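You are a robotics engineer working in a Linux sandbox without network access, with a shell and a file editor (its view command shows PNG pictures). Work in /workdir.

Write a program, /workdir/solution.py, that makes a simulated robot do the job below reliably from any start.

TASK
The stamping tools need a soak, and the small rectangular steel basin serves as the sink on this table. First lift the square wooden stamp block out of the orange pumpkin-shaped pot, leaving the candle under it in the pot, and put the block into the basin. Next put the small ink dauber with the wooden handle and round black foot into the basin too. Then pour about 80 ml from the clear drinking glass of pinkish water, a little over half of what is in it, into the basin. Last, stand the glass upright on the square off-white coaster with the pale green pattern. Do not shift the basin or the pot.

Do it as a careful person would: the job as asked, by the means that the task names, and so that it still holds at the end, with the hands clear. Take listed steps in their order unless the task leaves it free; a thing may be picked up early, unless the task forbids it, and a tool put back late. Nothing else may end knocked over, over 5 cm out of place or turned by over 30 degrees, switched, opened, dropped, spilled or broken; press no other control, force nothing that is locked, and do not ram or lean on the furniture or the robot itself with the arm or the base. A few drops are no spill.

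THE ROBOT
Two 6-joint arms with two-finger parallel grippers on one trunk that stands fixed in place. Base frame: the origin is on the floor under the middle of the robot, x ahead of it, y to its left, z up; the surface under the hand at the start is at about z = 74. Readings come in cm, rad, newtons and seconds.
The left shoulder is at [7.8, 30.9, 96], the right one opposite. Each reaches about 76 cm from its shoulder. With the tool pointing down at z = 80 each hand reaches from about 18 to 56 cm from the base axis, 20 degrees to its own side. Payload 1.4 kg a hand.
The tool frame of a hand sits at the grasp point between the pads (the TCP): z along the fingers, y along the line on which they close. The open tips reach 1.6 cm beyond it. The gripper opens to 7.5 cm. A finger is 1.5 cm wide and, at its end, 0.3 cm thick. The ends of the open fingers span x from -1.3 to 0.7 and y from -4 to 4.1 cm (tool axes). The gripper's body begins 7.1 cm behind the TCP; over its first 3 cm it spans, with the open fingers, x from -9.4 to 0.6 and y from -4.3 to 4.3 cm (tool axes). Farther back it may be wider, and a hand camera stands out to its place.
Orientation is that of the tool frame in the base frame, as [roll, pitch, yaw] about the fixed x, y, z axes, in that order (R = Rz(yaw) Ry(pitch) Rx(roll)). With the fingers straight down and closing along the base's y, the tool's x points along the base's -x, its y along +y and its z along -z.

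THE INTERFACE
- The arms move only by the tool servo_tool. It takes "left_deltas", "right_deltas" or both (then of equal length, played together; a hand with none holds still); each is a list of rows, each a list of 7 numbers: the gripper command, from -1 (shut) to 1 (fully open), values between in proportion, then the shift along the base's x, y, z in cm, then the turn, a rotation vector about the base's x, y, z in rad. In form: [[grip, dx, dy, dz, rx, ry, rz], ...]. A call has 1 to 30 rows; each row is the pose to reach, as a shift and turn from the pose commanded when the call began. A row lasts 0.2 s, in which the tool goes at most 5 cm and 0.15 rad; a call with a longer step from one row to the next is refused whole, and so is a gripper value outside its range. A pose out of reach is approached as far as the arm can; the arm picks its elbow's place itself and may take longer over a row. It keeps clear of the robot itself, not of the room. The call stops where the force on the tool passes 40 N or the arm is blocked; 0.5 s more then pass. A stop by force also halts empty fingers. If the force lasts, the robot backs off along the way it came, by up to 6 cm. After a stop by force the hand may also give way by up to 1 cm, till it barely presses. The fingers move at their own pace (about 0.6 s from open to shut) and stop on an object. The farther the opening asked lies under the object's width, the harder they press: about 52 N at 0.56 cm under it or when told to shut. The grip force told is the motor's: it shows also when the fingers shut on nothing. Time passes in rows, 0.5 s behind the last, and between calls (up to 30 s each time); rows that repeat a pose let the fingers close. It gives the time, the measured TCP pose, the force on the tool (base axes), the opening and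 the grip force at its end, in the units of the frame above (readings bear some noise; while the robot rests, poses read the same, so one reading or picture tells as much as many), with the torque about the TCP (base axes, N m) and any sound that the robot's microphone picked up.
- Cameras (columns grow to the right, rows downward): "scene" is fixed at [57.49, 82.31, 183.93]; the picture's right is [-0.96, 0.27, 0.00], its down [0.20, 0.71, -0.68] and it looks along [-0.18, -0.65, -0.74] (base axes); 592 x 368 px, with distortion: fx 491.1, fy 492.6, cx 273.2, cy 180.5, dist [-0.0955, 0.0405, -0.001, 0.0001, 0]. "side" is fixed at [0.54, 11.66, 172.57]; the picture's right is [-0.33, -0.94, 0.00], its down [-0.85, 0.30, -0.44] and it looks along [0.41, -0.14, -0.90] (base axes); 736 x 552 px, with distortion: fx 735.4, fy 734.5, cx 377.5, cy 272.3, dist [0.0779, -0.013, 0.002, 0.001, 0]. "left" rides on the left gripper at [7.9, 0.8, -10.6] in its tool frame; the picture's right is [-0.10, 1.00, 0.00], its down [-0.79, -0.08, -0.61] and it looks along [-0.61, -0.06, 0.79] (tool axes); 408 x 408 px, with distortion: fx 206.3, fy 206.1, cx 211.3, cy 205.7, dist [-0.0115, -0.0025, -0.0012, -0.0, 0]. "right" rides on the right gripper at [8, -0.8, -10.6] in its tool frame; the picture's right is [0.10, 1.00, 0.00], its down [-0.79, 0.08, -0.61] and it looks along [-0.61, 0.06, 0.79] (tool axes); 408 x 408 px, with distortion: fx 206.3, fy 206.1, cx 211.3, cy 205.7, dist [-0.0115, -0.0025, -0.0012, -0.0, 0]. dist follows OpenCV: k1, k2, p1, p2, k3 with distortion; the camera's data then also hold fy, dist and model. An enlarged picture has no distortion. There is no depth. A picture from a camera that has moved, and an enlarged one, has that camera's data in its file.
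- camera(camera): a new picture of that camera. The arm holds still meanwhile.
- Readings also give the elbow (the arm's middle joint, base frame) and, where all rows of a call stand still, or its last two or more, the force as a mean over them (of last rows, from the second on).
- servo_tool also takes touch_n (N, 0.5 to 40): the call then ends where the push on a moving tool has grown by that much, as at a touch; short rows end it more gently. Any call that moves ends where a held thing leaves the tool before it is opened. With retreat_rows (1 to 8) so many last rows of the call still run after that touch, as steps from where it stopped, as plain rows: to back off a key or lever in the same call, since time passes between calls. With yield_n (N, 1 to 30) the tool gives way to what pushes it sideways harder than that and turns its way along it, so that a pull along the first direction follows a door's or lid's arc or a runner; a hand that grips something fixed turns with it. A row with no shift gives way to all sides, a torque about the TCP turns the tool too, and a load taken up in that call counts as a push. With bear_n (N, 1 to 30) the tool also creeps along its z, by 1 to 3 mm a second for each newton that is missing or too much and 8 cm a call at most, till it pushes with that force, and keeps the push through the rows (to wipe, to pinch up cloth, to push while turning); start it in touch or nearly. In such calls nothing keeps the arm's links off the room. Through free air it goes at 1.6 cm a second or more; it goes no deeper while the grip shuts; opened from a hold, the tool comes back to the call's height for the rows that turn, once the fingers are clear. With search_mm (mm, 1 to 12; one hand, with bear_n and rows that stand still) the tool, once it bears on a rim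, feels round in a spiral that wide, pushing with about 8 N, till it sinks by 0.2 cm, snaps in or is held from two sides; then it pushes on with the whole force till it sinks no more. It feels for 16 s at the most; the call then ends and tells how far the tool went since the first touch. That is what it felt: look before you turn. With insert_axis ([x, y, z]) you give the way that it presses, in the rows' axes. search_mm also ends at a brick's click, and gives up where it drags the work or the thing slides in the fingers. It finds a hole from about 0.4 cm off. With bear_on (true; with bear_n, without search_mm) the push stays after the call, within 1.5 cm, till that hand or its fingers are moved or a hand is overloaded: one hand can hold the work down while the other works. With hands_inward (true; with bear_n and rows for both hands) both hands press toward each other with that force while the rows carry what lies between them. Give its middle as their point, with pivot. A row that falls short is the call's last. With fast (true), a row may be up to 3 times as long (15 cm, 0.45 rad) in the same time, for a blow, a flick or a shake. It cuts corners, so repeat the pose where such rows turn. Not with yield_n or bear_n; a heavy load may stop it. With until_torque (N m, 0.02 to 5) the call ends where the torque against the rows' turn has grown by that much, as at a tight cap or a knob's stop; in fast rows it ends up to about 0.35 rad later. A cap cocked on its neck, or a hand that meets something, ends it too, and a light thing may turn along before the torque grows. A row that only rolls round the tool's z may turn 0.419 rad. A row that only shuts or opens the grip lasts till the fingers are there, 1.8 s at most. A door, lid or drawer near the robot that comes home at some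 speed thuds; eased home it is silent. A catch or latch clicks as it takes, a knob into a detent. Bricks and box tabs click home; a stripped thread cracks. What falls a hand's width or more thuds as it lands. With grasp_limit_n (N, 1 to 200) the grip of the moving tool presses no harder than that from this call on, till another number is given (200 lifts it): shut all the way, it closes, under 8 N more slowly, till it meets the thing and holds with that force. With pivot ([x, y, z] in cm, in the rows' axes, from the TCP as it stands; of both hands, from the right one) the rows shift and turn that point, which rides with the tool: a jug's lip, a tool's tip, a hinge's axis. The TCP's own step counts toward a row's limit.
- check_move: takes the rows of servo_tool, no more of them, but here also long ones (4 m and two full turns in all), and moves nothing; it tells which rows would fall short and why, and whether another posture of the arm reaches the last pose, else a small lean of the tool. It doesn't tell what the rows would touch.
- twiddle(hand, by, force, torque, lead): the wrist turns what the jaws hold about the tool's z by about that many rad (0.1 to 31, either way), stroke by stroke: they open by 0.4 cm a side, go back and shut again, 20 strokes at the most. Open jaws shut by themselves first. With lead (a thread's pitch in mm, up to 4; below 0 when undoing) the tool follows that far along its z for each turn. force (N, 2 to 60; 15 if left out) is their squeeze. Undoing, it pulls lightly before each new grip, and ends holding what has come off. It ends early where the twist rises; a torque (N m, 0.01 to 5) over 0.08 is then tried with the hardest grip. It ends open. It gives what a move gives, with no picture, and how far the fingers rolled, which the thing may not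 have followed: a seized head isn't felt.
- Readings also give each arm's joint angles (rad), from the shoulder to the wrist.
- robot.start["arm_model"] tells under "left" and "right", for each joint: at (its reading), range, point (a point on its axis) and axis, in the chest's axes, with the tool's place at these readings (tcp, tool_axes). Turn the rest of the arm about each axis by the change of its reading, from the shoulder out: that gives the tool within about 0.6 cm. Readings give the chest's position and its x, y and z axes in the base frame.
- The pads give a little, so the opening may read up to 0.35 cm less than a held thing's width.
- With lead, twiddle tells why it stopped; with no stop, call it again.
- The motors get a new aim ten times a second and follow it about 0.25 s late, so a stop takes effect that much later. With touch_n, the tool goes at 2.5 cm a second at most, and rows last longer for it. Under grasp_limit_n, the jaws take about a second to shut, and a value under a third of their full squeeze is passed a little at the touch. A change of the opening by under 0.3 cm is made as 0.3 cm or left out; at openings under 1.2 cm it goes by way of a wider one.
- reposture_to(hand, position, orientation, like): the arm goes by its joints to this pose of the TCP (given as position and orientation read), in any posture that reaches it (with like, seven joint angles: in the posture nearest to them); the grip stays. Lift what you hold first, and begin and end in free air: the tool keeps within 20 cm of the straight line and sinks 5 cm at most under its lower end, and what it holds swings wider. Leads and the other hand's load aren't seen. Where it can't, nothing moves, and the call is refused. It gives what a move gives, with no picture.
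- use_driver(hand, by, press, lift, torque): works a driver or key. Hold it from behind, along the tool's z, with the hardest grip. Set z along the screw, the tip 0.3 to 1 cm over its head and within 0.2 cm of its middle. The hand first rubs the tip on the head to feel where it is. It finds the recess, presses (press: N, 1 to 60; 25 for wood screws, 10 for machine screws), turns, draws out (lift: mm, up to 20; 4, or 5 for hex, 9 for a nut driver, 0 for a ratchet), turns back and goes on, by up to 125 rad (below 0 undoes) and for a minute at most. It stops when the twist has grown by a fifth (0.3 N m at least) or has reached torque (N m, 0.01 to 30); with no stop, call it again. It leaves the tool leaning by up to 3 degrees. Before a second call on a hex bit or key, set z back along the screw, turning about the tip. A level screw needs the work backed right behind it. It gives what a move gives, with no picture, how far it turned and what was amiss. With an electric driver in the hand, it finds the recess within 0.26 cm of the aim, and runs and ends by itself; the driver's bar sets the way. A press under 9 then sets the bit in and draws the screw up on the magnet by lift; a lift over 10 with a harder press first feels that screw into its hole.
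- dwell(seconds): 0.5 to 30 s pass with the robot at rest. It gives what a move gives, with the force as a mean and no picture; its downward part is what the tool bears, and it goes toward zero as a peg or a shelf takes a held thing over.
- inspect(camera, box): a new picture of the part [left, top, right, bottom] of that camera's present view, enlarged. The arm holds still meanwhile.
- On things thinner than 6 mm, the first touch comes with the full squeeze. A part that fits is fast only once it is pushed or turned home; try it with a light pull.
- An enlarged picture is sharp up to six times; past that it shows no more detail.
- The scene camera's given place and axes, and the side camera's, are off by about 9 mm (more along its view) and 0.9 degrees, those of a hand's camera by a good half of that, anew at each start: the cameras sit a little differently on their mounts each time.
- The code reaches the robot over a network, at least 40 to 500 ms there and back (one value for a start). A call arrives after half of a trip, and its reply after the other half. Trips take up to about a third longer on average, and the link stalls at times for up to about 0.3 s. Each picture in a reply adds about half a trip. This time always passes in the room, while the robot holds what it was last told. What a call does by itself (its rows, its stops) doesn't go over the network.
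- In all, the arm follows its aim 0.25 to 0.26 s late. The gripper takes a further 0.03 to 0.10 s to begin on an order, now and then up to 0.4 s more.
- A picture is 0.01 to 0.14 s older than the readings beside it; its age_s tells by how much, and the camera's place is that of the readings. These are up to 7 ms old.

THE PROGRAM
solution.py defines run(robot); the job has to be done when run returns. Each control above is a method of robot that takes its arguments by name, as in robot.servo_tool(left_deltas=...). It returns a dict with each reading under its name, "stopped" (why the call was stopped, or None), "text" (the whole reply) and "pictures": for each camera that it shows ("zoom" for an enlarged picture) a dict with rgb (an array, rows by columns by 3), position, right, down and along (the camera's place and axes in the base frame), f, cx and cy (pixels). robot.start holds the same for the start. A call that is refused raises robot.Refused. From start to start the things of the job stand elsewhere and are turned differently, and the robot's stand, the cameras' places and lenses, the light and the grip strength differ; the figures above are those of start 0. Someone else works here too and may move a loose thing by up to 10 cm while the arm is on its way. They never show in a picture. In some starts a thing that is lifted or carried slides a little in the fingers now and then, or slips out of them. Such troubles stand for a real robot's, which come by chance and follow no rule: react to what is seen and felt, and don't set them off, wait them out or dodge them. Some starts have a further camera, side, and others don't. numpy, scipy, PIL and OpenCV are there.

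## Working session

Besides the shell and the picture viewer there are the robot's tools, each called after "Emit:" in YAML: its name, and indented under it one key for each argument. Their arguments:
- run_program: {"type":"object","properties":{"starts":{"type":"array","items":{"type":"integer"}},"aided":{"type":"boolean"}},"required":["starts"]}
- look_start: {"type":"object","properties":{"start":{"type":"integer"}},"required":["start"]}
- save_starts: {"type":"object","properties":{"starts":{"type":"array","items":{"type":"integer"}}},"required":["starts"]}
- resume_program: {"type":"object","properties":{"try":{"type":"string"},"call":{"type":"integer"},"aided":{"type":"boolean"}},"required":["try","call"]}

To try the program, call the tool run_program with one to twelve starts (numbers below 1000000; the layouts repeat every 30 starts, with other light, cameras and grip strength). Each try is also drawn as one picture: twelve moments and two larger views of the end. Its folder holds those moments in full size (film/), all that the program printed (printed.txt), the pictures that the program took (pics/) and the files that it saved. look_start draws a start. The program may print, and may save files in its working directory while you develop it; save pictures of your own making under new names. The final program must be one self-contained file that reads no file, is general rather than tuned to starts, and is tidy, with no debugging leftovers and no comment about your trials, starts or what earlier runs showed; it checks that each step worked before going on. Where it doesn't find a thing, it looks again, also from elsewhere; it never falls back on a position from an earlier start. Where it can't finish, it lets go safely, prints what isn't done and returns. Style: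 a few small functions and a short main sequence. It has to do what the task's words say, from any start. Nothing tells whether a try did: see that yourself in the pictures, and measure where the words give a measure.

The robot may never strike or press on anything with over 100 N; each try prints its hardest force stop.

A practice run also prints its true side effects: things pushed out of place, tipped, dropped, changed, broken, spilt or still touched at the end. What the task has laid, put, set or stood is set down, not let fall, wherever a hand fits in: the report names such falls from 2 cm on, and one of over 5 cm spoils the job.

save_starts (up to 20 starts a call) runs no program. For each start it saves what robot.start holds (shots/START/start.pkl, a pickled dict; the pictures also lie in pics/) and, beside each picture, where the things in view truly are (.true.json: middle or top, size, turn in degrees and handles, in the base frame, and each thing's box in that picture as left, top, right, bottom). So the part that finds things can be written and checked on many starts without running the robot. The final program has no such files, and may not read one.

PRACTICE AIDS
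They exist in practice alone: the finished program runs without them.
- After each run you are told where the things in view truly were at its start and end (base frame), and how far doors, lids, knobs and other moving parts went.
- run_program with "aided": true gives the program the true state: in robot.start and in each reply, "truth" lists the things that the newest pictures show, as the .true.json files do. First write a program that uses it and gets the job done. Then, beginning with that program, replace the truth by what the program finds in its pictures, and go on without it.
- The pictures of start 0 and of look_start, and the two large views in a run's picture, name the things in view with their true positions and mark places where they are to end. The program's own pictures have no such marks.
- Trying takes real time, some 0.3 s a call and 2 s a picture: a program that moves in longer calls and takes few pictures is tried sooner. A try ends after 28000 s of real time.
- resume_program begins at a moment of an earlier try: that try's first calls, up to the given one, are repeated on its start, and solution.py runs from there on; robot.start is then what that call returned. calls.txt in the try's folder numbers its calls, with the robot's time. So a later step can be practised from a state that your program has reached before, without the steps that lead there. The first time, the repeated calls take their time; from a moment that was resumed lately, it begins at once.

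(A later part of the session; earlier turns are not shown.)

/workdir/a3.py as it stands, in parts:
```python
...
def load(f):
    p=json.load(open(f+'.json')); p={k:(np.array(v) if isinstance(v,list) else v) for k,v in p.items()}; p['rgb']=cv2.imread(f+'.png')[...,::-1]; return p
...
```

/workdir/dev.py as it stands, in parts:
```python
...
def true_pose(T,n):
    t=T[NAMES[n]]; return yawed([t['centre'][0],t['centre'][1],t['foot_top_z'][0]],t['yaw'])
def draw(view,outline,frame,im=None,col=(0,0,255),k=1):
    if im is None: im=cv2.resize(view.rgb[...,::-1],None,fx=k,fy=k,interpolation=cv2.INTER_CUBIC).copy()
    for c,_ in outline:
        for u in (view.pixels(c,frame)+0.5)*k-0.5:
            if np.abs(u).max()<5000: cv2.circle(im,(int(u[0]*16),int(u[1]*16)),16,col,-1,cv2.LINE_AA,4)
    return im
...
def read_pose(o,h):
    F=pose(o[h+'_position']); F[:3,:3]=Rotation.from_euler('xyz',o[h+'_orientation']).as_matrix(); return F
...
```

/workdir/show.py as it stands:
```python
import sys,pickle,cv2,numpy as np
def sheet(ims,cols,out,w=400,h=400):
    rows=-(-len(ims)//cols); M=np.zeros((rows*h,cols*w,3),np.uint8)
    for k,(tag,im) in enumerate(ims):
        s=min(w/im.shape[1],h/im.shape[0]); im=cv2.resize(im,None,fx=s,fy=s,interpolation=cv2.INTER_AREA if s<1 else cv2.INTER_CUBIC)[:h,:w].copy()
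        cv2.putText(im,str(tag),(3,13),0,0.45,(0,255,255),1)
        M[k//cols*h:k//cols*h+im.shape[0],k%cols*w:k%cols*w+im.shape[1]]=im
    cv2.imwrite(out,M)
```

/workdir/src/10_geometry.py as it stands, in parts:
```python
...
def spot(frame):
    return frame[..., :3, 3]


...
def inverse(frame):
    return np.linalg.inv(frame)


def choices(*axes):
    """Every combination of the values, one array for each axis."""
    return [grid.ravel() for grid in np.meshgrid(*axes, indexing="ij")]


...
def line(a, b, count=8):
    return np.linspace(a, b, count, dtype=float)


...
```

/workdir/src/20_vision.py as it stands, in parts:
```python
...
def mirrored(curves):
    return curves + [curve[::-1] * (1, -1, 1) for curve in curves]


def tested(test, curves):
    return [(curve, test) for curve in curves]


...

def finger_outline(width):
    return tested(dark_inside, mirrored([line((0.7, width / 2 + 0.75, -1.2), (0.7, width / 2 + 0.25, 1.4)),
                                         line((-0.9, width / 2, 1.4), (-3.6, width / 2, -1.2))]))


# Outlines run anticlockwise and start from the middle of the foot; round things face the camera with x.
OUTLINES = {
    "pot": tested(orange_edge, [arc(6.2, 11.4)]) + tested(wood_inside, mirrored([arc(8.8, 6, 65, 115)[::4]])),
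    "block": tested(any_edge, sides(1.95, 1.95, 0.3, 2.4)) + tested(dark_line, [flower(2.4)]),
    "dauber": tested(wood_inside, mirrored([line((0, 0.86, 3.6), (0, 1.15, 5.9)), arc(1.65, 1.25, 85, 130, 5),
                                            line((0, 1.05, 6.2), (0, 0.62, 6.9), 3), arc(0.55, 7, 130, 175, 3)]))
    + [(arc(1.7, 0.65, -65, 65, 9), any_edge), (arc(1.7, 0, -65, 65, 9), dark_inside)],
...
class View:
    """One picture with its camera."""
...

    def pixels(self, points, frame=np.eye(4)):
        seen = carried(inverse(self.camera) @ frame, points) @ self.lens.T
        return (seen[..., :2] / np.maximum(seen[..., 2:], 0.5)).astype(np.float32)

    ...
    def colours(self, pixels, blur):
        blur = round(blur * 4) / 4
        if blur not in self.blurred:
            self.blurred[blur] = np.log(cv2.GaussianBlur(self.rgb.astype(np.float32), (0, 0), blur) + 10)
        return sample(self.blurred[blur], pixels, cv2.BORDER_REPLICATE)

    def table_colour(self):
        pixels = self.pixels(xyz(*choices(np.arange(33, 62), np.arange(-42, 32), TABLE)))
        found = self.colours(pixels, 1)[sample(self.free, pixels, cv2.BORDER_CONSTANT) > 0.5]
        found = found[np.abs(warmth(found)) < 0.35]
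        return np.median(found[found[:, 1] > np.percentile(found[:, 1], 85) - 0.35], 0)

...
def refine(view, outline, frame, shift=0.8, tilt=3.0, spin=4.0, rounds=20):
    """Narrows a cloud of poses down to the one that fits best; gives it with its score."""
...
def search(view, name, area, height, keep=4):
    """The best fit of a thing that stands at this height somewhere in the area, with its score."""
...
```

View /workdir/v/a.png

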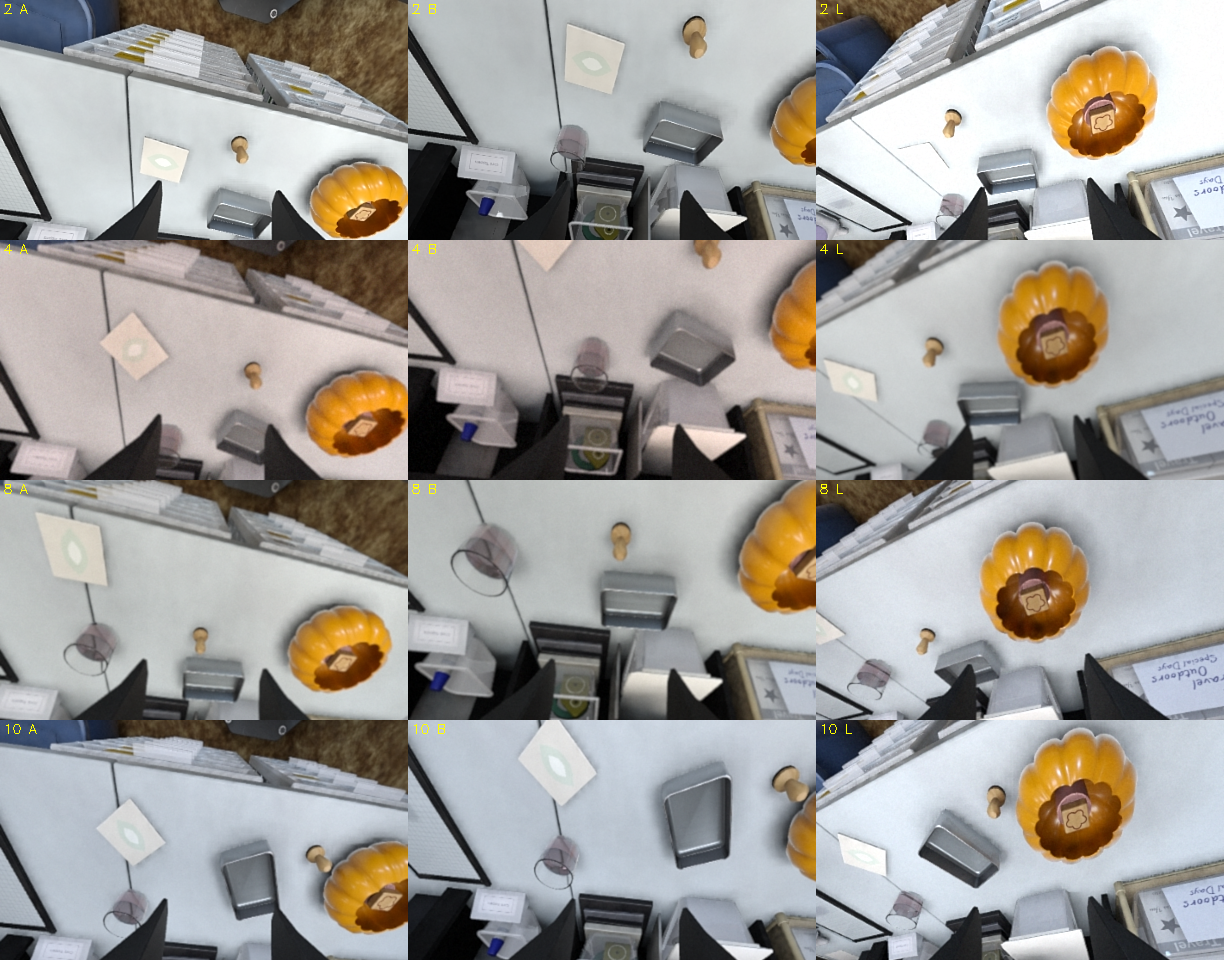

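View /workdir/v/b.png

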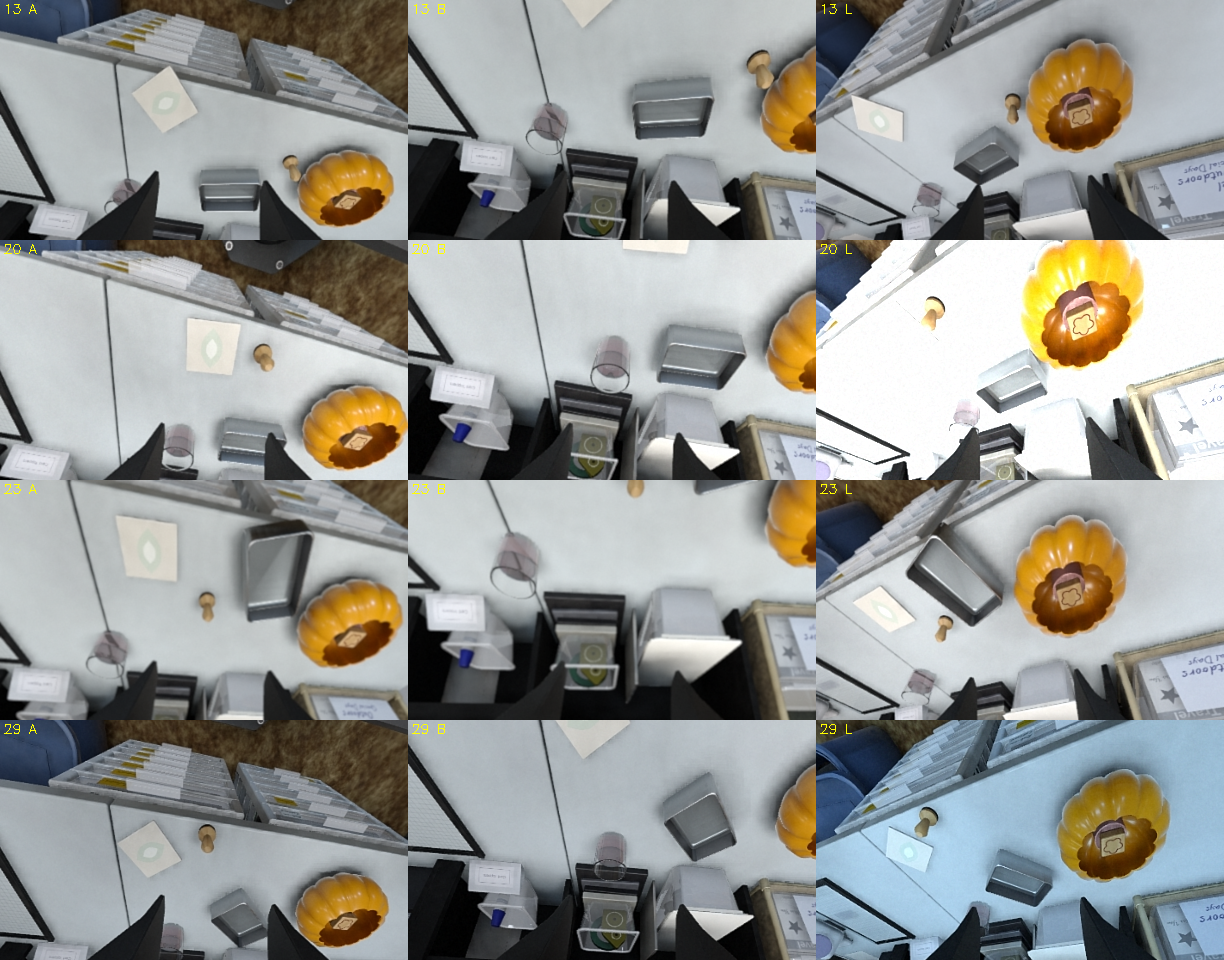

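```bash
cd /workdir && cat e2.py && cat runs/006_start1/printed.txt | cut -c1-220 | tail -40 && python3 - <<'E'
from dev import *
T,log=pickle.load(open('runs/006_start1/log.pkl','rb'))
for i,(tag,cam,p,o,t) in enumerate(log): print(i,tag,cam,p['rgb'].shape,round(p['f']))
E
```

```text
def run(robot):
    s=robot.start; T=truth(s); log=[]
    r=Arm(robot,'right')
    def shot(tag,cams=('right',)):
        for c in cams:
            if c=='right':
                o=robot.camera(camera=c); p=o['pictures'][c]
            else:
                p=zoom(robot,c,s['pictures'][c],r.p-[0,0,2],11); o=robot.dwell(seconds=0.5)
            log.append((tag,c,p,dict(r.o),truth(o)))
        r.state(tag); g=truth(o).get('dye cup'); print('    glass',g and (g['centre'],g['tilt'],g['yaw'],g['size']))
    G=np.array(T['dye cup']['centre']); B=np.array(T['cleaner tank']['centre'])
    az=10; R=ori(az,35)
    P=np.array([G[0],G[1],82.2])+3.8*np.array([np.sin(np.radians(az)),-np.cos(np.radians(az)),0])
    r.go(P+[-6,0,10],R,grip=0.0,fix=0)
    r.go(P+[0,0,5],R); shot('above')
    r.go(P,R,step=1.0); shot('down',('right','scene'))
    r.set(-1,6,grasp_limit_n=60); shot('shut')
    r.go(P+[0,0,3],R,step=0.7); shot('lift',('right','scene'))
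    up=P+[0,0,10]; r.go(up,R,step=1.0,fix=0)
    d=130; R=ori(d-90,35); u=np.array([np.cos(np.radians(d)),np.sin(np.radians(d)),0]); ax=np.cross([0,0,1],u)
    lip=np.array([B[0],B[1],93.0])-u*1.5
    off=-u*7.8+[0,0,-1.0]
    r.go(lip+off,R,step=1.5,turn=0.06); shot('over',('right',))
    for th in [20,40,50,55,60,65,70,50,0]:
        Q=Rot.from_rotvec(ax*np.radians(th)).as_matrix()
        L=lip.copy(); L[2]=82+9.5*np.cos(np.radians(th))
        print(np.round(ik('right',L+Q@off,Q@R),2))
        r.go(L+Q@off,Q@R,step=1.0,turn=0.06); robot.dwell(seconds=2)
        shot(f'th{th}',('right','scene') if th in(55,60,70,0) else ('right',))
    pickle.dump((T,log),open('log.pkl','wb'))
above t 4.7 p [51.29, -29.58, 87.18] o [3.138, 0.609, -2.965] w 3.8 0.1 F [-6.0, 0.7, -0.9] q [-0.016, 0.408, 0.0, 1.845, 0.288, 1.459, -0.159]
    glass ([50.6, -25.8, 78.6], 0, -131.0, [8.0, 7.8, 9.2])
down t 7.9 p [51.32, -29.5, 82.14] o [-3.134, 0.611, -2.965] w 3.8 0.1 F [-4.2, -0.3, 2.6] q [-0.01, 0.504, 0.0, 1.929, 0.105, 1.47, -0.155]
    glass ([50.6, -25.8, 78.6], 0, -131.0, [8.0, 7.8, 9.2])
shut t 12.3 p [51.32, -29.51, 82.15] o [-3.141, 0.612, -2.968] w 0.61 50.9 F [-0.4, -1.1, 2.8] q [-0.014, 0.504, 0.0, 1.929, 0.103, 1.464, -0.154]
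    glass ([50.6, -26.0, 78.6], 0, -129.0, [8.0, 7.8, 9.2])
lift t 16.3 p [50.93, -29.78, 84.61] o [-3.129, 0.581, -2.964] w 0.61 50.6 F [0.8, 0.2, -6.1] q [-0.014, 0.456, 0.0, 1.878, 0.234, 1.478, -0.161]
    glass ([50.0, -26.4, 80.8], 2, -129.0, [8.0, 7.8, 9.2])
over t 25.8 p [56.24, -7.03, 92.48] o [3.141, 0.626, -2.435] w 0.61 51.4 F [-1.0, -0.7, -2.3] q [0.394, 0.747, 0.0, 1.094, 0.698, 1.389, -0.255]
    glass ([54.0, -5.2, 88.6], 1, -99.0, [8.0, 7.8, 9.2])
[ 0.51  0.66  1.27  0.53 -0.17 -0.36 44.87]
th20 t 29.8 p [55.83, -7.11, 92.28] o [-2.728, 0.563, -2.201] w 0.61 50.8 F [0.3, -0.8, -4.4] q [0.508, 0.665, 0.0, 1.285, 0.524, 1.731, -0.368]
    glass ([54.3, -6.2, 87.3], 21, -99.0, [8.0, 7.8, 9.2])
[ 0.63  0.63  1.43  0.32 -0.51 -0.5  42.81]
th40 t 36.0 p [55.29, -6.17, 93.62] o [-2.34, 0.452, -2.007] w 0.61 50.7 F [3.6, 1.9, -4.3] q [0.634, 0.627, 0.0, 1.429, 0.311, 2.077, -0.517]
    glass ([55.0, -6.4, 88.0], 41, -103.0, [8.0, 7.8, 9.2])
[ 0.69  0.64  1.51  0.16 -0.68 -0.6  41.61]
th50 t 41.7 p [54.71, -5.65, 93.85] o [-2.161, 0.382, -1.943] w 0.61 51.0 F [-3.2, -2.6, -5.0] q [0.693, 0.63, 0.0, 1.518, 0.147, 2.246, -0.614]
    glass ([55.2, -6.4, 88.2], 52, -108.0, [8.0, 7.8, 9.2])
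[ 0.72  0.66  1.55  0.07 -0.75 -0.67 41.  ]
th55 t 47.1 p [54.33, -5.27, 93.11] o [-2.093, 0.333, -1.921] w 0.61 50.9 F [-4.4, -4.6, -2.4] q [0.721, 0.656, 0.0, 1.553, 0.063, 2.323, -0.667]
    glass ([55.1, -6.3, 87.5], 57, -110.0, [8.0, 7.8, 9.2])
[ 7.500e-01  6.800e-01  1.590e+00 -4.000e-02 -8.300e-01 -7.400e-01
  4.039e+01]
th60 t 54.3 p [54.06, -4.83, 92.89] o [-2.004, 0.286, -1.897] w 0.61 51.3 F [-1.0, -1.8, -1.0] q [0.75, 0.682, 0.0, 1.59, -0.056, 2.409, -0.747]
    glass ([55.3, -6.1, 87.4], 62, -114.0, [8.0, 7.8, 9.2])
[ 0.78  0.71  1.62 -0.16 -0.9  -0.82 39.79]
th65 t 61.5 p [53.7, -4.35, 92.69] o [-1.931, 0.248, -1.876] w 0.61 50.8 F [0.3, 0.1, -0.4] q [0.775, 0.707, 0.0, 1.627, -0.18, 2.475, -0.829]
    glass ([55.3, -5.9, 87.3], 67, -117.0, [8.0, 7.8, 9.2])
[ 0.8   0.74  1.65 -0.31 -0.97 -0.93 39.24]
th70 t 66.9 p [53.36, -3.91, 92.22] o [-1.855, 0.194, -1.858] w 0.61 50.9 F [2.0, 0.8, -1.1] q [0.798, 0.747, 0.0, 1.656, -0.325, 2.539, -0.937]
    glass ([55.3, -5.7, 86.9], 72, -120.0, [8.0, 7.8, 9.2])
[ 0.69  0.64  1.51  0.16 -0.68 -0.6  41.61]
th50 t 75.0 p [54.62, -5.58, 93.46] o [-2.182, 0.382, -1.965] w 0.61 50.8 F [3.5, 4.8, -4.7] q [0.693, 0.644, 0.0, 1.494, 0.185, 2.248, -0.585]
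    glass ([54.9, -6.1, 87.8], 51, -108.0, [8.0, 7.8, 9.2])
[ 0.4   0.75  1.16  0.64  0.17 -0.25 46.31]
th0 t 83.1 p [56.2, -7.16, 91.01] o [3.132, 0.616, -2.464] w 0.61 51.0 F [3.4, 2.2, -0.6] q [0.394, 0.754, 0.0, 1.134, 0.656, 1.4, -0.234]
    glass ([53.8, -5.0, 87.1], 0, -100.0, [8.0, 7.8, 9.2])
0 above right (408, 408, 3) 206
1 down right (408, 408, 3) 206
2 down scene (373, 592, 3) 1558
3 shut right (408, 408, 3) 206
4 lift right (408, 408, 3) 206
5 lift scene (373, 592, 3) 1413
6 over right (408, 408, 3) 206
7 th20 right (408, 408, 3) 206
8 th40 right (408, 408, 3) 206
9 th50 right (408, 408, 3) 206
10 th55 right (408, 408, 3) 206
11 th55 scene (373, 592, 3) 1236
12 th60 right (408, 408, 3) 206
13 th60 scene (373, 592, 3) 1247
14 th65 right (408, 408, 3) 206
15 th70 right (408, 408, 3) 206
16 th70 scene (373, 592, 3) 1258
17 th50 right (408, 408, 3) 206
18 th0 right (408, 408, 3) 206
19 th0 scene (373, 592, 3) 1232
```

```bash
cd /workdir && python3 - <<'E'
from dev import *
T,log=pickle.load(open('runs/006_start1/log.pkl','rb'))
ims=[]
for i in [0,1,3,4,6,8,9,10,12,14,15,18]:
    tag,cam,p,o,t=log[i]; ims.append((tag,p['rgb'][20:240,100:320,::-1]))
sheet(ims,4,'v/a.png',330,330)
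E
```

```text
(no output)
```

View /workdir/v/a.png

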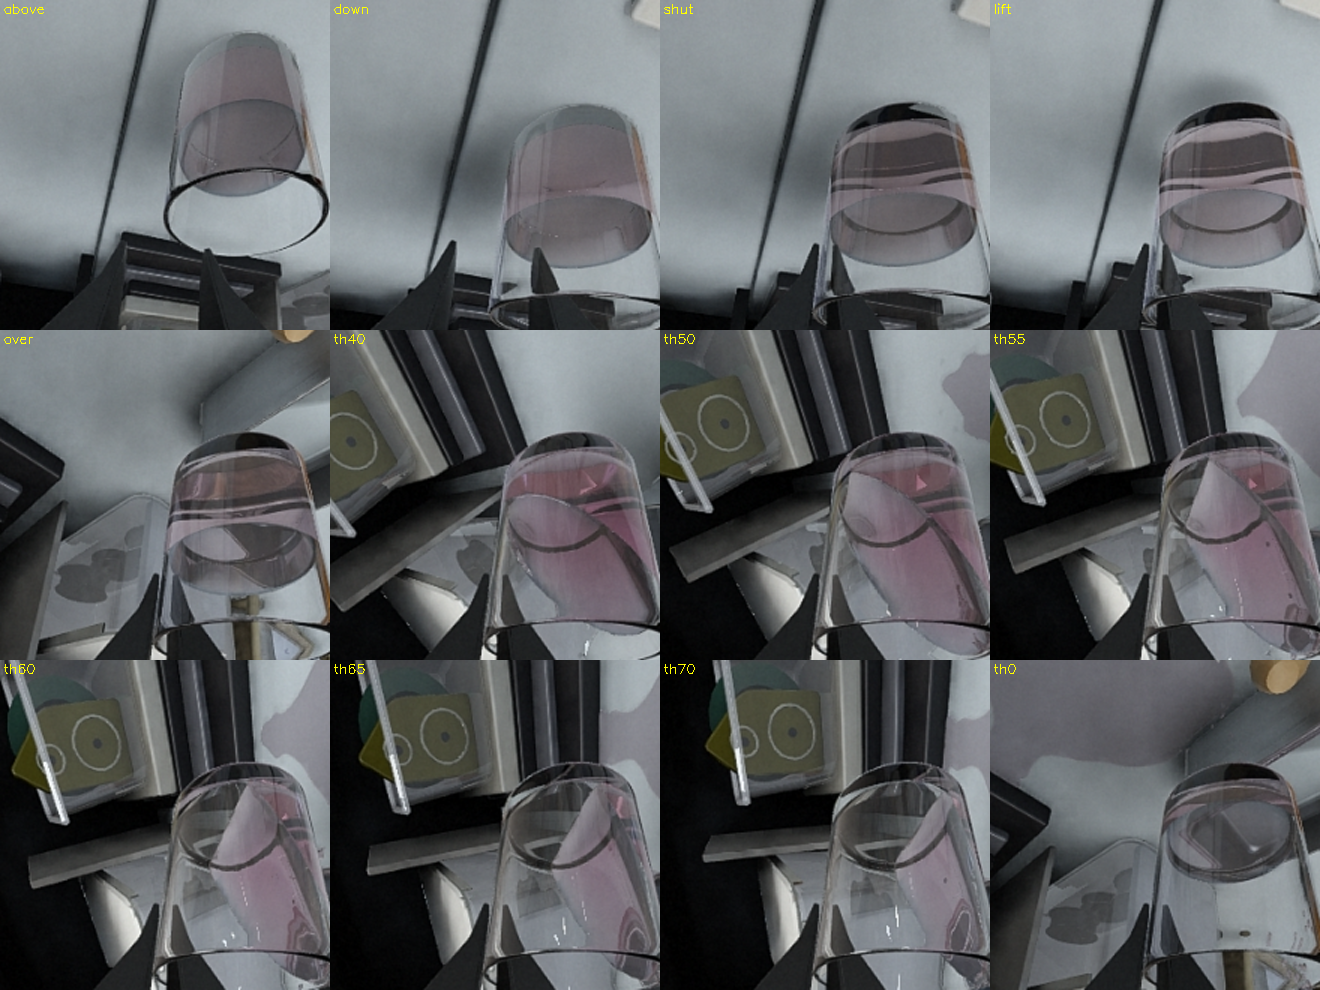

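```bash
cd /workdir && cat > b2.py <<'E'
from dev import *
ims=[]
for s in range(6):
    d=pickle.load(open(f'shots/{s}/start.pkl','rb'))
    for h in ['left','right']:
        v=View(d['pictures'][h]); tool=read_pose(d,h); O=finger_outline(d[h+'_width'])
        F,sc=refine(v,O,tool,0.5,0.01,0.01)
        print(s,h,round(sc,2),spot(inverse(tool)@F))
        im=draw(v,O,F,k=2); ims.append((f'{s}{h}',im[320:620,220:620]))
sheet(ims,3,'v/a.png',400,300)
E
python3 b2.py
```

```text
0 left 0.67 [ 0.67 -0.04 -0.66]
0 right 0.63 [ 0.47 -0.01 -1.16]
1 left 0.69 [ 0.41 -0.25 -0.61]
1 right 0.67 [-0.35 -0.14  0.07]
2 left 0.63 [-0.29  0.59 -0.25]
2 right 0.69 [ 0.36  0.43 -1.44]
3 left 0.52 [ 0.37  0.39 -1.12]
3 right 0.66 [ 0.57 -0.06 -0.65]
4 left 0.62 [ 0.04 -0.35 -0.41]
4 right 0.65 [ 0.2   0.11 -0.47]
5 left 0.68 [ 0.23 -0.52 -0.62]
5 right 0.67 [ 0.34 -0.2  -1.77]
```

View /workdir/v/a.png

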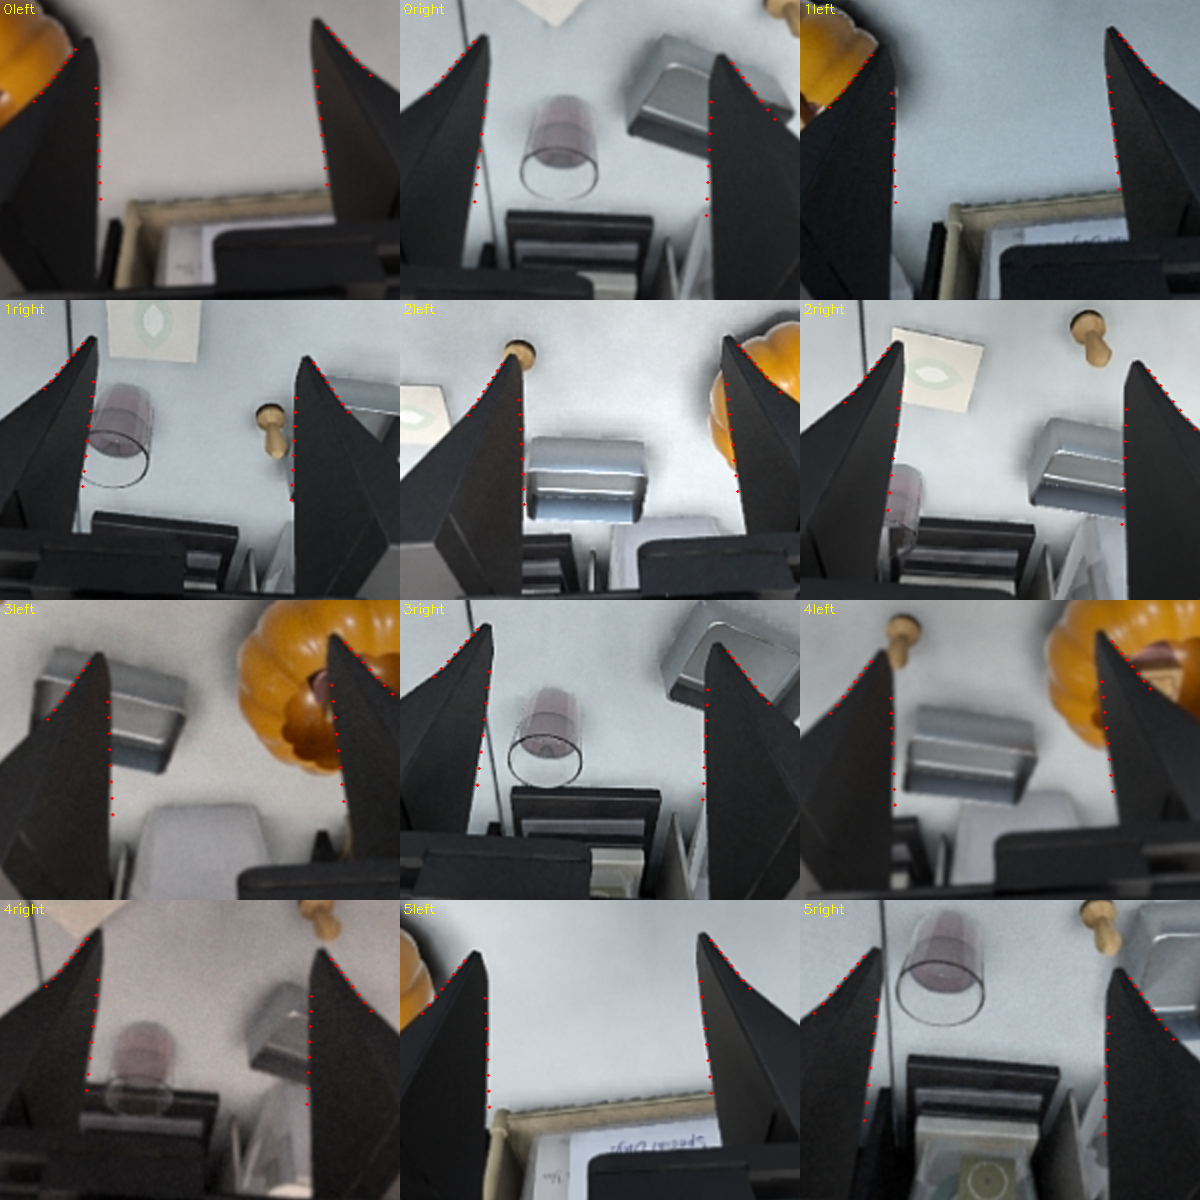

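```bash
cd /workdir && cat > b2.py <<'E'
from dev import *
from multiprocessing import Pool
cv2.setNumThreads(1)
w=3.75
O=tested(dark_inside, mirrored([line((0.7, w + 0.85, -0.8), (0.7, w + 0.3, 1.5)), line((0.7,w+0.25,1.6),(0.7,w+0.05,1.6),3), line((0.5,w,1.6),(-0.9,w,1.6),5),
                                         line((-1.1, w, 1.4), (-3.2, w, -0.8))]))
def one(a):
    s,h=a
    d=pickle.load(open(f'shots/{s}/start.pkl','rb'))
    v=View(d['pictures'][h]); tool=read_pose(d,h)
    F,sc=refine(v,O,tool,0.6,0.01,0.01,25)
    F2,sc=refine(v,O,tool,0.6,0.01,0.01,25)
    # rectified stack on the plane x=0.7
    y,z=np.meshgrid(np.arange(2,6.5,0.01),np.arange(2.6,-2,-0.01))
    P=xyz(0.7,y,z); ims=[]
    for m in (1,-1):
        g=v.colours(v.pixels((P*(1,m,1)).reshape(-1,y.shape[1],3),F),0.25)[...,1]; ims.append(g)
    C=inverse(tool)@v.camera
    return sc,spot(inverse(tool)@F),spot(inverse(tool)@F)@C[:3,:3],spot(inverse(F2)@F),np.mean(ims,0),spot(C)
r=Pool(2).map(one,[(s,h) for s in range(40) for h in('left','right')])
for k in range(4):
    a=np.array([x[k] for x in r]); print(k,a.mean(0),a.std(0),a.min(0),a.max(0))
print(np.mean([x[5] for x in r],0),np.std([x[5] for x in r[::2]],0))
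g=np.median([x[4] for x in r],0); g=((g-g.min())/(g.max()-g.min())*255).astype(np.uint8); im=cv2.cvtColor(g,cv2.COLOR_GRAY2BGR)
c=np.array([8,0,-10.6])
for cu,_ in O[:4]:
    q=c+(cu-c)*((0.7-8)/(cu[:,:1]-8))
    for p in q: cv2.circle(im,(int((p[1]-2)*100),int((2.6-p[2])*100)),2,(0,0,255),-1)
cv2.imwrite('v/a.png',im)
E
python3 b2.py
```

```text
0 0.6147543743252755 0.03990216212037146 0.4847615659236908 0.6784618496894836
1 [-0.02 -0.01 -0.45] [0.4  0.33 0.5 ] [-1.18 -1.08 -1.91] [0.9  0.65 0.44]
2 [-0.01  0.29 -0.35] [0.33 0.3  0.56] [-1.04 -0.49 -1.92] [0.64 0.94 0.77]
3 [ 0.  0. -0.] [0.   0.   0.01] [-0.   -0.   -0.09] [0.02 0.01 0.01]
[  7.95  -0.   -10.6 ] [0.02 0.03 0.01]
```

View /workdir/v/a.png

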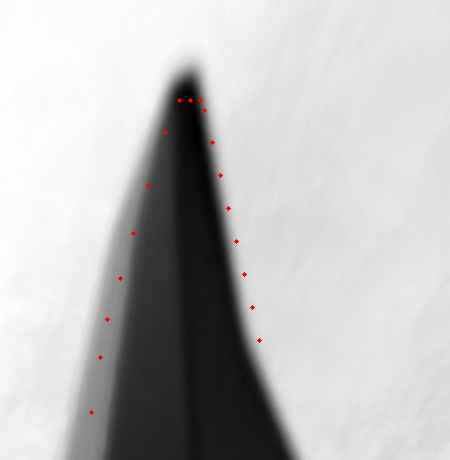

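```bash
cd /workdir && python3 - <<'E'
s=open('b2.py').read()
a=s.index('O=tested'); b=s.index('def one')
s=s[:a]+'''O=tested(dark_inside, mirrored([line((0.7, w + 0.7, -0.9), (0.7, w + 0.24, 1.4)), line((0.7,w+0.2,1.6),(0.7,w+0.05,1.6),3), line((0.5,w,1.6),(-1.0,w,1.6),5),
                                         line((-1.4, w, 1.3), (-3.3, w, -0.7))]))
'''+s[b:]
s=s.replace('for m in (1,-1):','for m in ((1,) if h=="left" else (-1,)):').replace('c=np.array([8,0,-10.6])','c=np.array([8,0.8,-10.6])')
open('b2.py','w').write(s)
E
python3 b2.py
```

```text
0 0.6286177907139063 0.039673055854009674 0.4967516362667084 0.6900014877319336
1 [ 0.11 -0.01 -0.55] [0.39 0.33 0.49] [-1.03 -1.08 -1.81] [1.02 0.64 0.32]
2 [-0.01  0.25 -0.51] [0.33 0.29 0.56] [-1.03 -0.52 -1.91] [0.63 0.89 0.58]
3 [ 0. -0.  0.] [0. 0. 0.] [-0.01 -0.   -0.01] [0.01 0.   0.02]
[  7.95  -0.   -10.6 ] [0.02 0.03 0.01]
```

View /workdir/v/a.png

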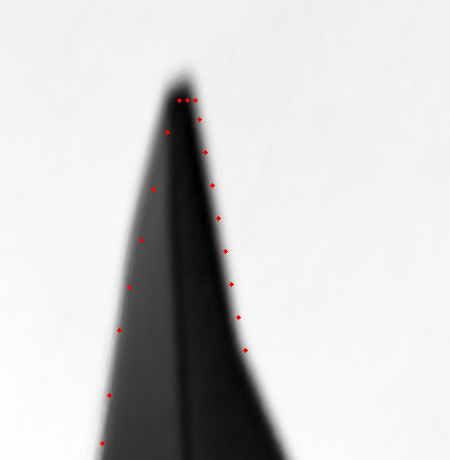

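```bash
cd /workdir && python3 - <<'E'
s=open('b2.py').read()
a=s.index('w=3.75'); b=s.index('def one')
s=s[:a]+'''w=3.85
O=tested(dark_inside, mirrored([line((0.7, w + 0.7, -0.9), (0.7, w + 0.24, 1.3)), line((0.7,w+0.18,1.6),(0.7,w+0.04,1.6),3), line((0.5,w,1.5),(-1.0,w,1.4),5),
                                         line((-1.4, w, 1.1), (-3.3, w, -0.9))]))
'''+s[b:]
open('b2.py','w').write(s)
E
python3 b2.py
```

```text
0 0.6404884614050388 0.03967050010695493 0.5055331587791443 0.7009888291358948
1 [-0.11 -0.01 -0.09] [0.4  0.34 0.5 ] [-1.29 -1.08 -1.4 ] [0.82 0.67 0.75]
2 [-0.01  0.14 -0.01] [0.34 0.3  0.57] [-1.05 -0.63 -1.46] [0.65 0.8  1.13]
3 [-0. -0.  0.] [0.   0.   0.03] [-0.03 -0.02 -0.01] [0.01 0.   0.27]
[  7.95  -0.   -10.6 ] [0.02 0.03 0.01]
```

```bash
cd /workdir && python3 - <<'E'
s=open('src/20_vision.py').read()
a=s.index('def finger_outline'); b=s.index('# Outlines run')
s=s[:a]+'''OPEN_FINGERS = tested(dark_inside, mirrored([
    line((0.6, 4.55, -1.0), (0.6, 4.09, 1.2)), line((0.6, 4.03, 1.5), (0.6, 3.89, 1.5), 3),
    line((0.4, 3.85, 1.4), (-1.1, 3.85, 1.3), 5), line((-1.5, 3.85, 1.0), (-3.4, 3.85, -1.0))]))
'''+s[b:]
s=s.replace('''    def pixels(self''','''    def hide(self, points, frame, margin=3):
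        hull = cv2.convexHull(np.round(self.pixels(points, frame)).astype(np.int32))
        cv2.fillConvexPoly(self.free, hull, 0)
        cv2.polylines(self.free, [hull], True, 0, 2 * margin)

    def hide_hand(self, tool, width):
        margin = round(self.lens[0, 0] / 70)
        for side in (1, -1):
            finger = np.array([(0.7, 0, 1.6), (0.7, 0.3, 1.6), (-1.1, 0, 1.5), (0.7, 0.9, -1), (-3.4, 0, -1),
                               (-9.4, 0, -4), (0.7, 0, -7), (0.7, 3.6, -7), (0.7, 2.2, -3.3)])
            self.hide((finger + (0, width / 2, 0)) * (1, side, 1), tool, margin)
        self.hide(xyz(*choices([-9.4, 0.6], [-9, 9], [-5.5, -10])), tool, margin)

    def pixels(self''')
open('src/20_vision.py','w').write(s)
E
cat > b3.py <<'E'
from dev import *
from multiprocessing import Pool
cv2.setNumThreads(1)
def one(s):
    T,log=pickle.load(open(f'runs/007_start{s}/log.pkl','rb')); out=[];ims=[]
    st=log[0][3]; M={}
    for h in('left','right'):
        v=View(st['pictures'][h]); tool=read_pose(st,h)
        F,sc=refine(v,OPEN_FINGERS,tool,0.6,0.01,0.01,25); M[h]=inverse(F)@v.camera
    for tag,h,p,o in log:
        if tag not in 'ABL': continue
        v=View(p); tool=read_pose(o,h); v.camera=tool@M[h]; v.hide_hand(tool,7.5); v.white=v.table_colour()
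        txt=f'{s:2d} {tag}'; im=(v.rgb[...,::-1]*(0.6+0.4*v.free[...,None])).astype(np.uint8)
        for n in ['pot','basin','dauber','glass','coaster']:
            t=time.time()
            fits=search(v,n,((24,76),(-48,36)),TABLE); F,sc=max(fits,key=lambda f:f[1])
            txt+=f' |{n[:2]} '+' '.join(f'{100*f[1]:2.0f}' for f in fits)+f' {spot(F)-spot(true_pose(T,n))}'
            if sc>0.2: draw(v,OUTLINES[n],F,im)
        out.append(txt); ims.append((f'{s}{tag}',im[:260]))
    return out,ims
if __name__=='__main__':
    I=[]; np.set_printoptions(precision=1)
    for o,ims in Pool(2).imap(one,[2,4,8,10,13,20,23,29]): print('\n'.join(o),flush=True); I+=ims
    sheet(I[:12],3,'v/a.png',408,260); sheet(I[12:],3,'v/b.png',408,260)
E
time python3 b3.py
```

```text
 2 A |po 61 59 41 39 [ 1.4 -2.6  1. ] |ba 21 55 40 15 [-3.  -3.3  0.2] |da 60 60 14 60 [ 1.7 -0.7 -0.1] |gl  0  1  0  0 [-36.4  49.6   0.2] |co 62 61 61 61 [ 0.9 -1.2  0.5]
 2 B |po 25 26 14 25 [ 4.6 -0.7 -0.2] |ba 29 54 52 33 [ 2.3 -1.   0.8] |da 59 59 59 59 [ 2.2  0.1 -0.1] |gl 25 25 24 24 [ 2.1 -1.8  0.4] |co 61 61 61 60 [ 1.1 -0.4  0.5]
 2 L |po 59 45 46 60 [-0.1  0.4  0.4] |ba 63 68 59 55 [  2.3 -50.3   0.5] |da 59 59 59 21 [ 0.6 -0.  -0.6] |gl 23 23 24 24 [ 1.7 -1.7 -1.3] |co  0  0  1  2 [19.4 52.2 -1.5]
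 4 A |po 59 40 59 58 [ 1.8 -0.1 -0.7] |ba 36 36 21 33 [ 18.8 -12.6  -1.1] |da 53 52 27 52 [ 0.6  0.3 -0.2] |gl 15 15  5  6 [ 0.3 -0.2  0.5] |co 56 56 56 16 [-0.   0.3 -0.4]
 4 B |po 17 16 16 11 [ 1.7 -0.6  0.8] |ba 39 40 37 35 [ 13.9 -18.1  -0.4] |da 41 40 41  0 [ 1.2  0.7 -0.5] |gl 20 20 11 12 [ 0.7 -0.1  0.6] |co 15  0 15 14 [ 0.7  0.2 -0.9]
 4 L |po 61 55 61 61 [-0.6 -1.9  0.1] |ba 53 50 15 53 [-3.6  0.7 -0. ] |da 52 53 52 53 [ 0.3 -2.3 -0.5] |gl 24 24 24 24 [ 0.5 -3.7  0.5] |co 57 57 56 56 [-0.8 -2.2  0.7]
 8 A |po 60 42 57 60 [ 1.5  0.3 -1.2] |ba 53 56 23 26 [-1.8 -1.  -0.1] |da 55 54 55 30 [ 2.7 -0.5 -0.6] |gl 29  5  3 30 [ 2.1 -1.2  1.1] |co 57 57 56 56 [ 1.6 -0.3  0.8]
 8 B |po 40 27 39 28 [ 3.2 -1.3 -0.1] |ba 62 42 32 33 [ 2.2 -0.9  0.6] |da 54 54 54 54 [ 2.5 -0.6 -0.1] |gl 32  4  4 19 [ 2.1 -1.1  1. ] |co  0  0  3  0 [24.  63.7 -1.7]
 8 L |po 62 61 43 62 [ 0.9 -1.7  0.7] |ba 59 51 50 37 [ 2.2 -2.5  1. ] |da 58 58 58 58 [ 2.5 -3.3 -0.5] |gl 25 18 20 19 [ 2.  -4.2  1.2] |co 35 35 17 33 [ 1.7 -3.6 -0.2]
10 A |po 38 41 40 37 [ 2.3  6.  -2.2] |ba 63 73 60 33 [2.7 3.9 1.9] |da 56 56 29 55 [2.5 4.5 0.8] |gl 32 14 20 15 [6.1 3.2 0.7] |co 59 59 58 59 [3.8 3.7 0.7]
10 B |po  7  7  2  7 [ 5.   5.9 -0.2] |ba 59 70 58 59 [ 2.4  2.9 -0.9] |da 56 56 56 56 [3.3 3.  0.8] |gl 19 20 20 20 [ 6.3  1.5 -0.1] |co 60 60 59 60 [4.3 2.5 1.1]
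10 L |po 58 57 41 41 [-0.8  1.3 -0.2] |ba 68 64 63 75 [-0.8  1.4 -1.2] |da 59 59 59 58 [-0.4  1.3 -0.5] |gl 21 11 10 11 [-2.   2.4 -1.3] |co 60 60 59 60 [-1.2  1.9 -1.4]
13 A |po 67 67 67 44 [0.3 2.4 0.6] |ba 75 55 44 49 [ 1.   1.4 -0.6] |da 50 50 42 26 [0.7 2.1 0.1] |gl  9  9  8  8 [-0.9  1.6  0.2] |co 56 55 17 54 [ 0.2  1.7 -0.7]
13 B |po 36 23 33 23 [ 2.6  1.6 -0. ] |ba 76 43 40 42 [0.8 1.4 0.2] |da 49 50 49 50 [0.7 1.6 1. ] |gl 33 33 33 33 [ 0.3  1.3 -0.1] |co 14  0  9  4 [ 1.   1.5 -1.2]
13 L |po 58 59 52 58 [-3.8  1.3 -1.5] |ba 66 67 64 66 [  0.  -40.7  -0.1] |da 59 58 59 57 [-3.1  1.7 -0.7] |gl 13 16  8 18 [-4.   5.1 -1.3] |co 56 55 55 55 [-2.7  2.4 -0.8]
20 A |po 56 57 39 55 [ 3.8 -0.1  0.4] |ba 32 49 38 37 [ 15.5 -16.4  -0.1] |da 55 55 30 27 [ 1.9  1.2 -0.1] |gl 37 38 37 38 [ 2.2 -0.6 -1. ] |co 60 60 59 60 [1.  1.  0.2]
20 B |po 26 26 17 18 [ 6.5  2.9 -0.6] |ba 65 37 44 44 [3.2 0.9 0.9] |da  0  5  0  0 [20.5 21.1  0.7] |gl 33 12 32  8 [1.9 0.2 0.8] |co 20  0  0 20 [1.8 2.1 0.2]
20 L |po 56 28 58 41 [-3.9  2.2 -1.1] |ba 61 65 66 65 [12.8 -7.7 -0.6] |da 52 52 51 52 [-1.6  1.9 -0.7] |gl 14 19 19 19 [-1.6  4.9 -0.9] |co  2  3  0  0 [-3.9 29.1  0.4]
23 A |po 47 44 28 45 [-5.6 -7.  -1.7] |ba 70 70 62 47 [ 26.9 -19.1  -1.2] |da 53 53 53 52 [-4.7 -3.8 -0.6] |gl 12  9  8  1 [-5.4 -1.2 -0.2] |co 57 57 56 56 [-3.9 -3.6 -0.9]
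23 B |po 11 16 14 14 [-4.9 -6.1 -1.3] |ba 44 44 50 51 [ 31.8 -21.8   1.3] |da 36  0 36  4 [-3.  -3.2 -0.6] |gl  7  5  7  7 [-4.9 -2.5 -0.2] |co  0 11 11 10 [40.6 29.5  0.6]
23 L |po 56 59 61 39 [0.2 0.7 0.3] |ba 77 41 59 77 [ 1.4  0.7 -0.6] |da 58 58 58 57 [ 2.   0.7 -0.7] |gl 21 21  7  7 [ 2.6  1.3 -0.5] |co 58 58 58 58 [ 2.1  0.8 -0.9]
29 A |po 67 67 40 40 [-1.2 -2.5 -1.1] |ba 21 49 39 67 [-1.4 -2.  -0.2] |da 60 60 59 60 [-0.2 -1.5 -0.3] |gl 15 15 10 11 [ 1.8 -0.8  0.1] |co 62 62 61 19 [-0.2 -1.5 -0.2]
29 B |po 12 12  8 11 [-0.9 -3.5 -0.2] |ba 71 60 60 46 [ 14.7 -17.3   0.2] |da  4  4  1  4 [18.1 28.9  0.9] |gl 20 20  3 20 [-1.2 -1.2  0.1] |co 33  6  0 31 [ 0.2 -1.6 -1.4]
29 L |po 53 44 52 54 [ 0.1  1.4 -0.4] |ba 68 69 74 69 [-0.8  1.7 -1. ] |da 60 60 60 19 [-0.9  2.6 -0.6] |gl 12 12  7  7 [-3.6  2.7  0. ] |co 66 20 20 66 [-1.1  2.4 -1.7]
real	0m22.093s
user	0m40.409s
sys	0m2.736s
```

```bash
cd /workdir && python3 - <<'E'
from dev import *
ims=[]
for s in [2,4,8,10,13,20,23,29]:
    T,log=pickle.load(open(f'runs/007_start{s}/log.pkl','rb'))
    for tag,cam,p,o in log:
        if 'tank' in tag: ims.append((f'{s} {tag[0]}',p['rgb'][...,::-1]))
sheet(ims,4,'v/a.png',330,330)
E
```

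```text
(no output)
```

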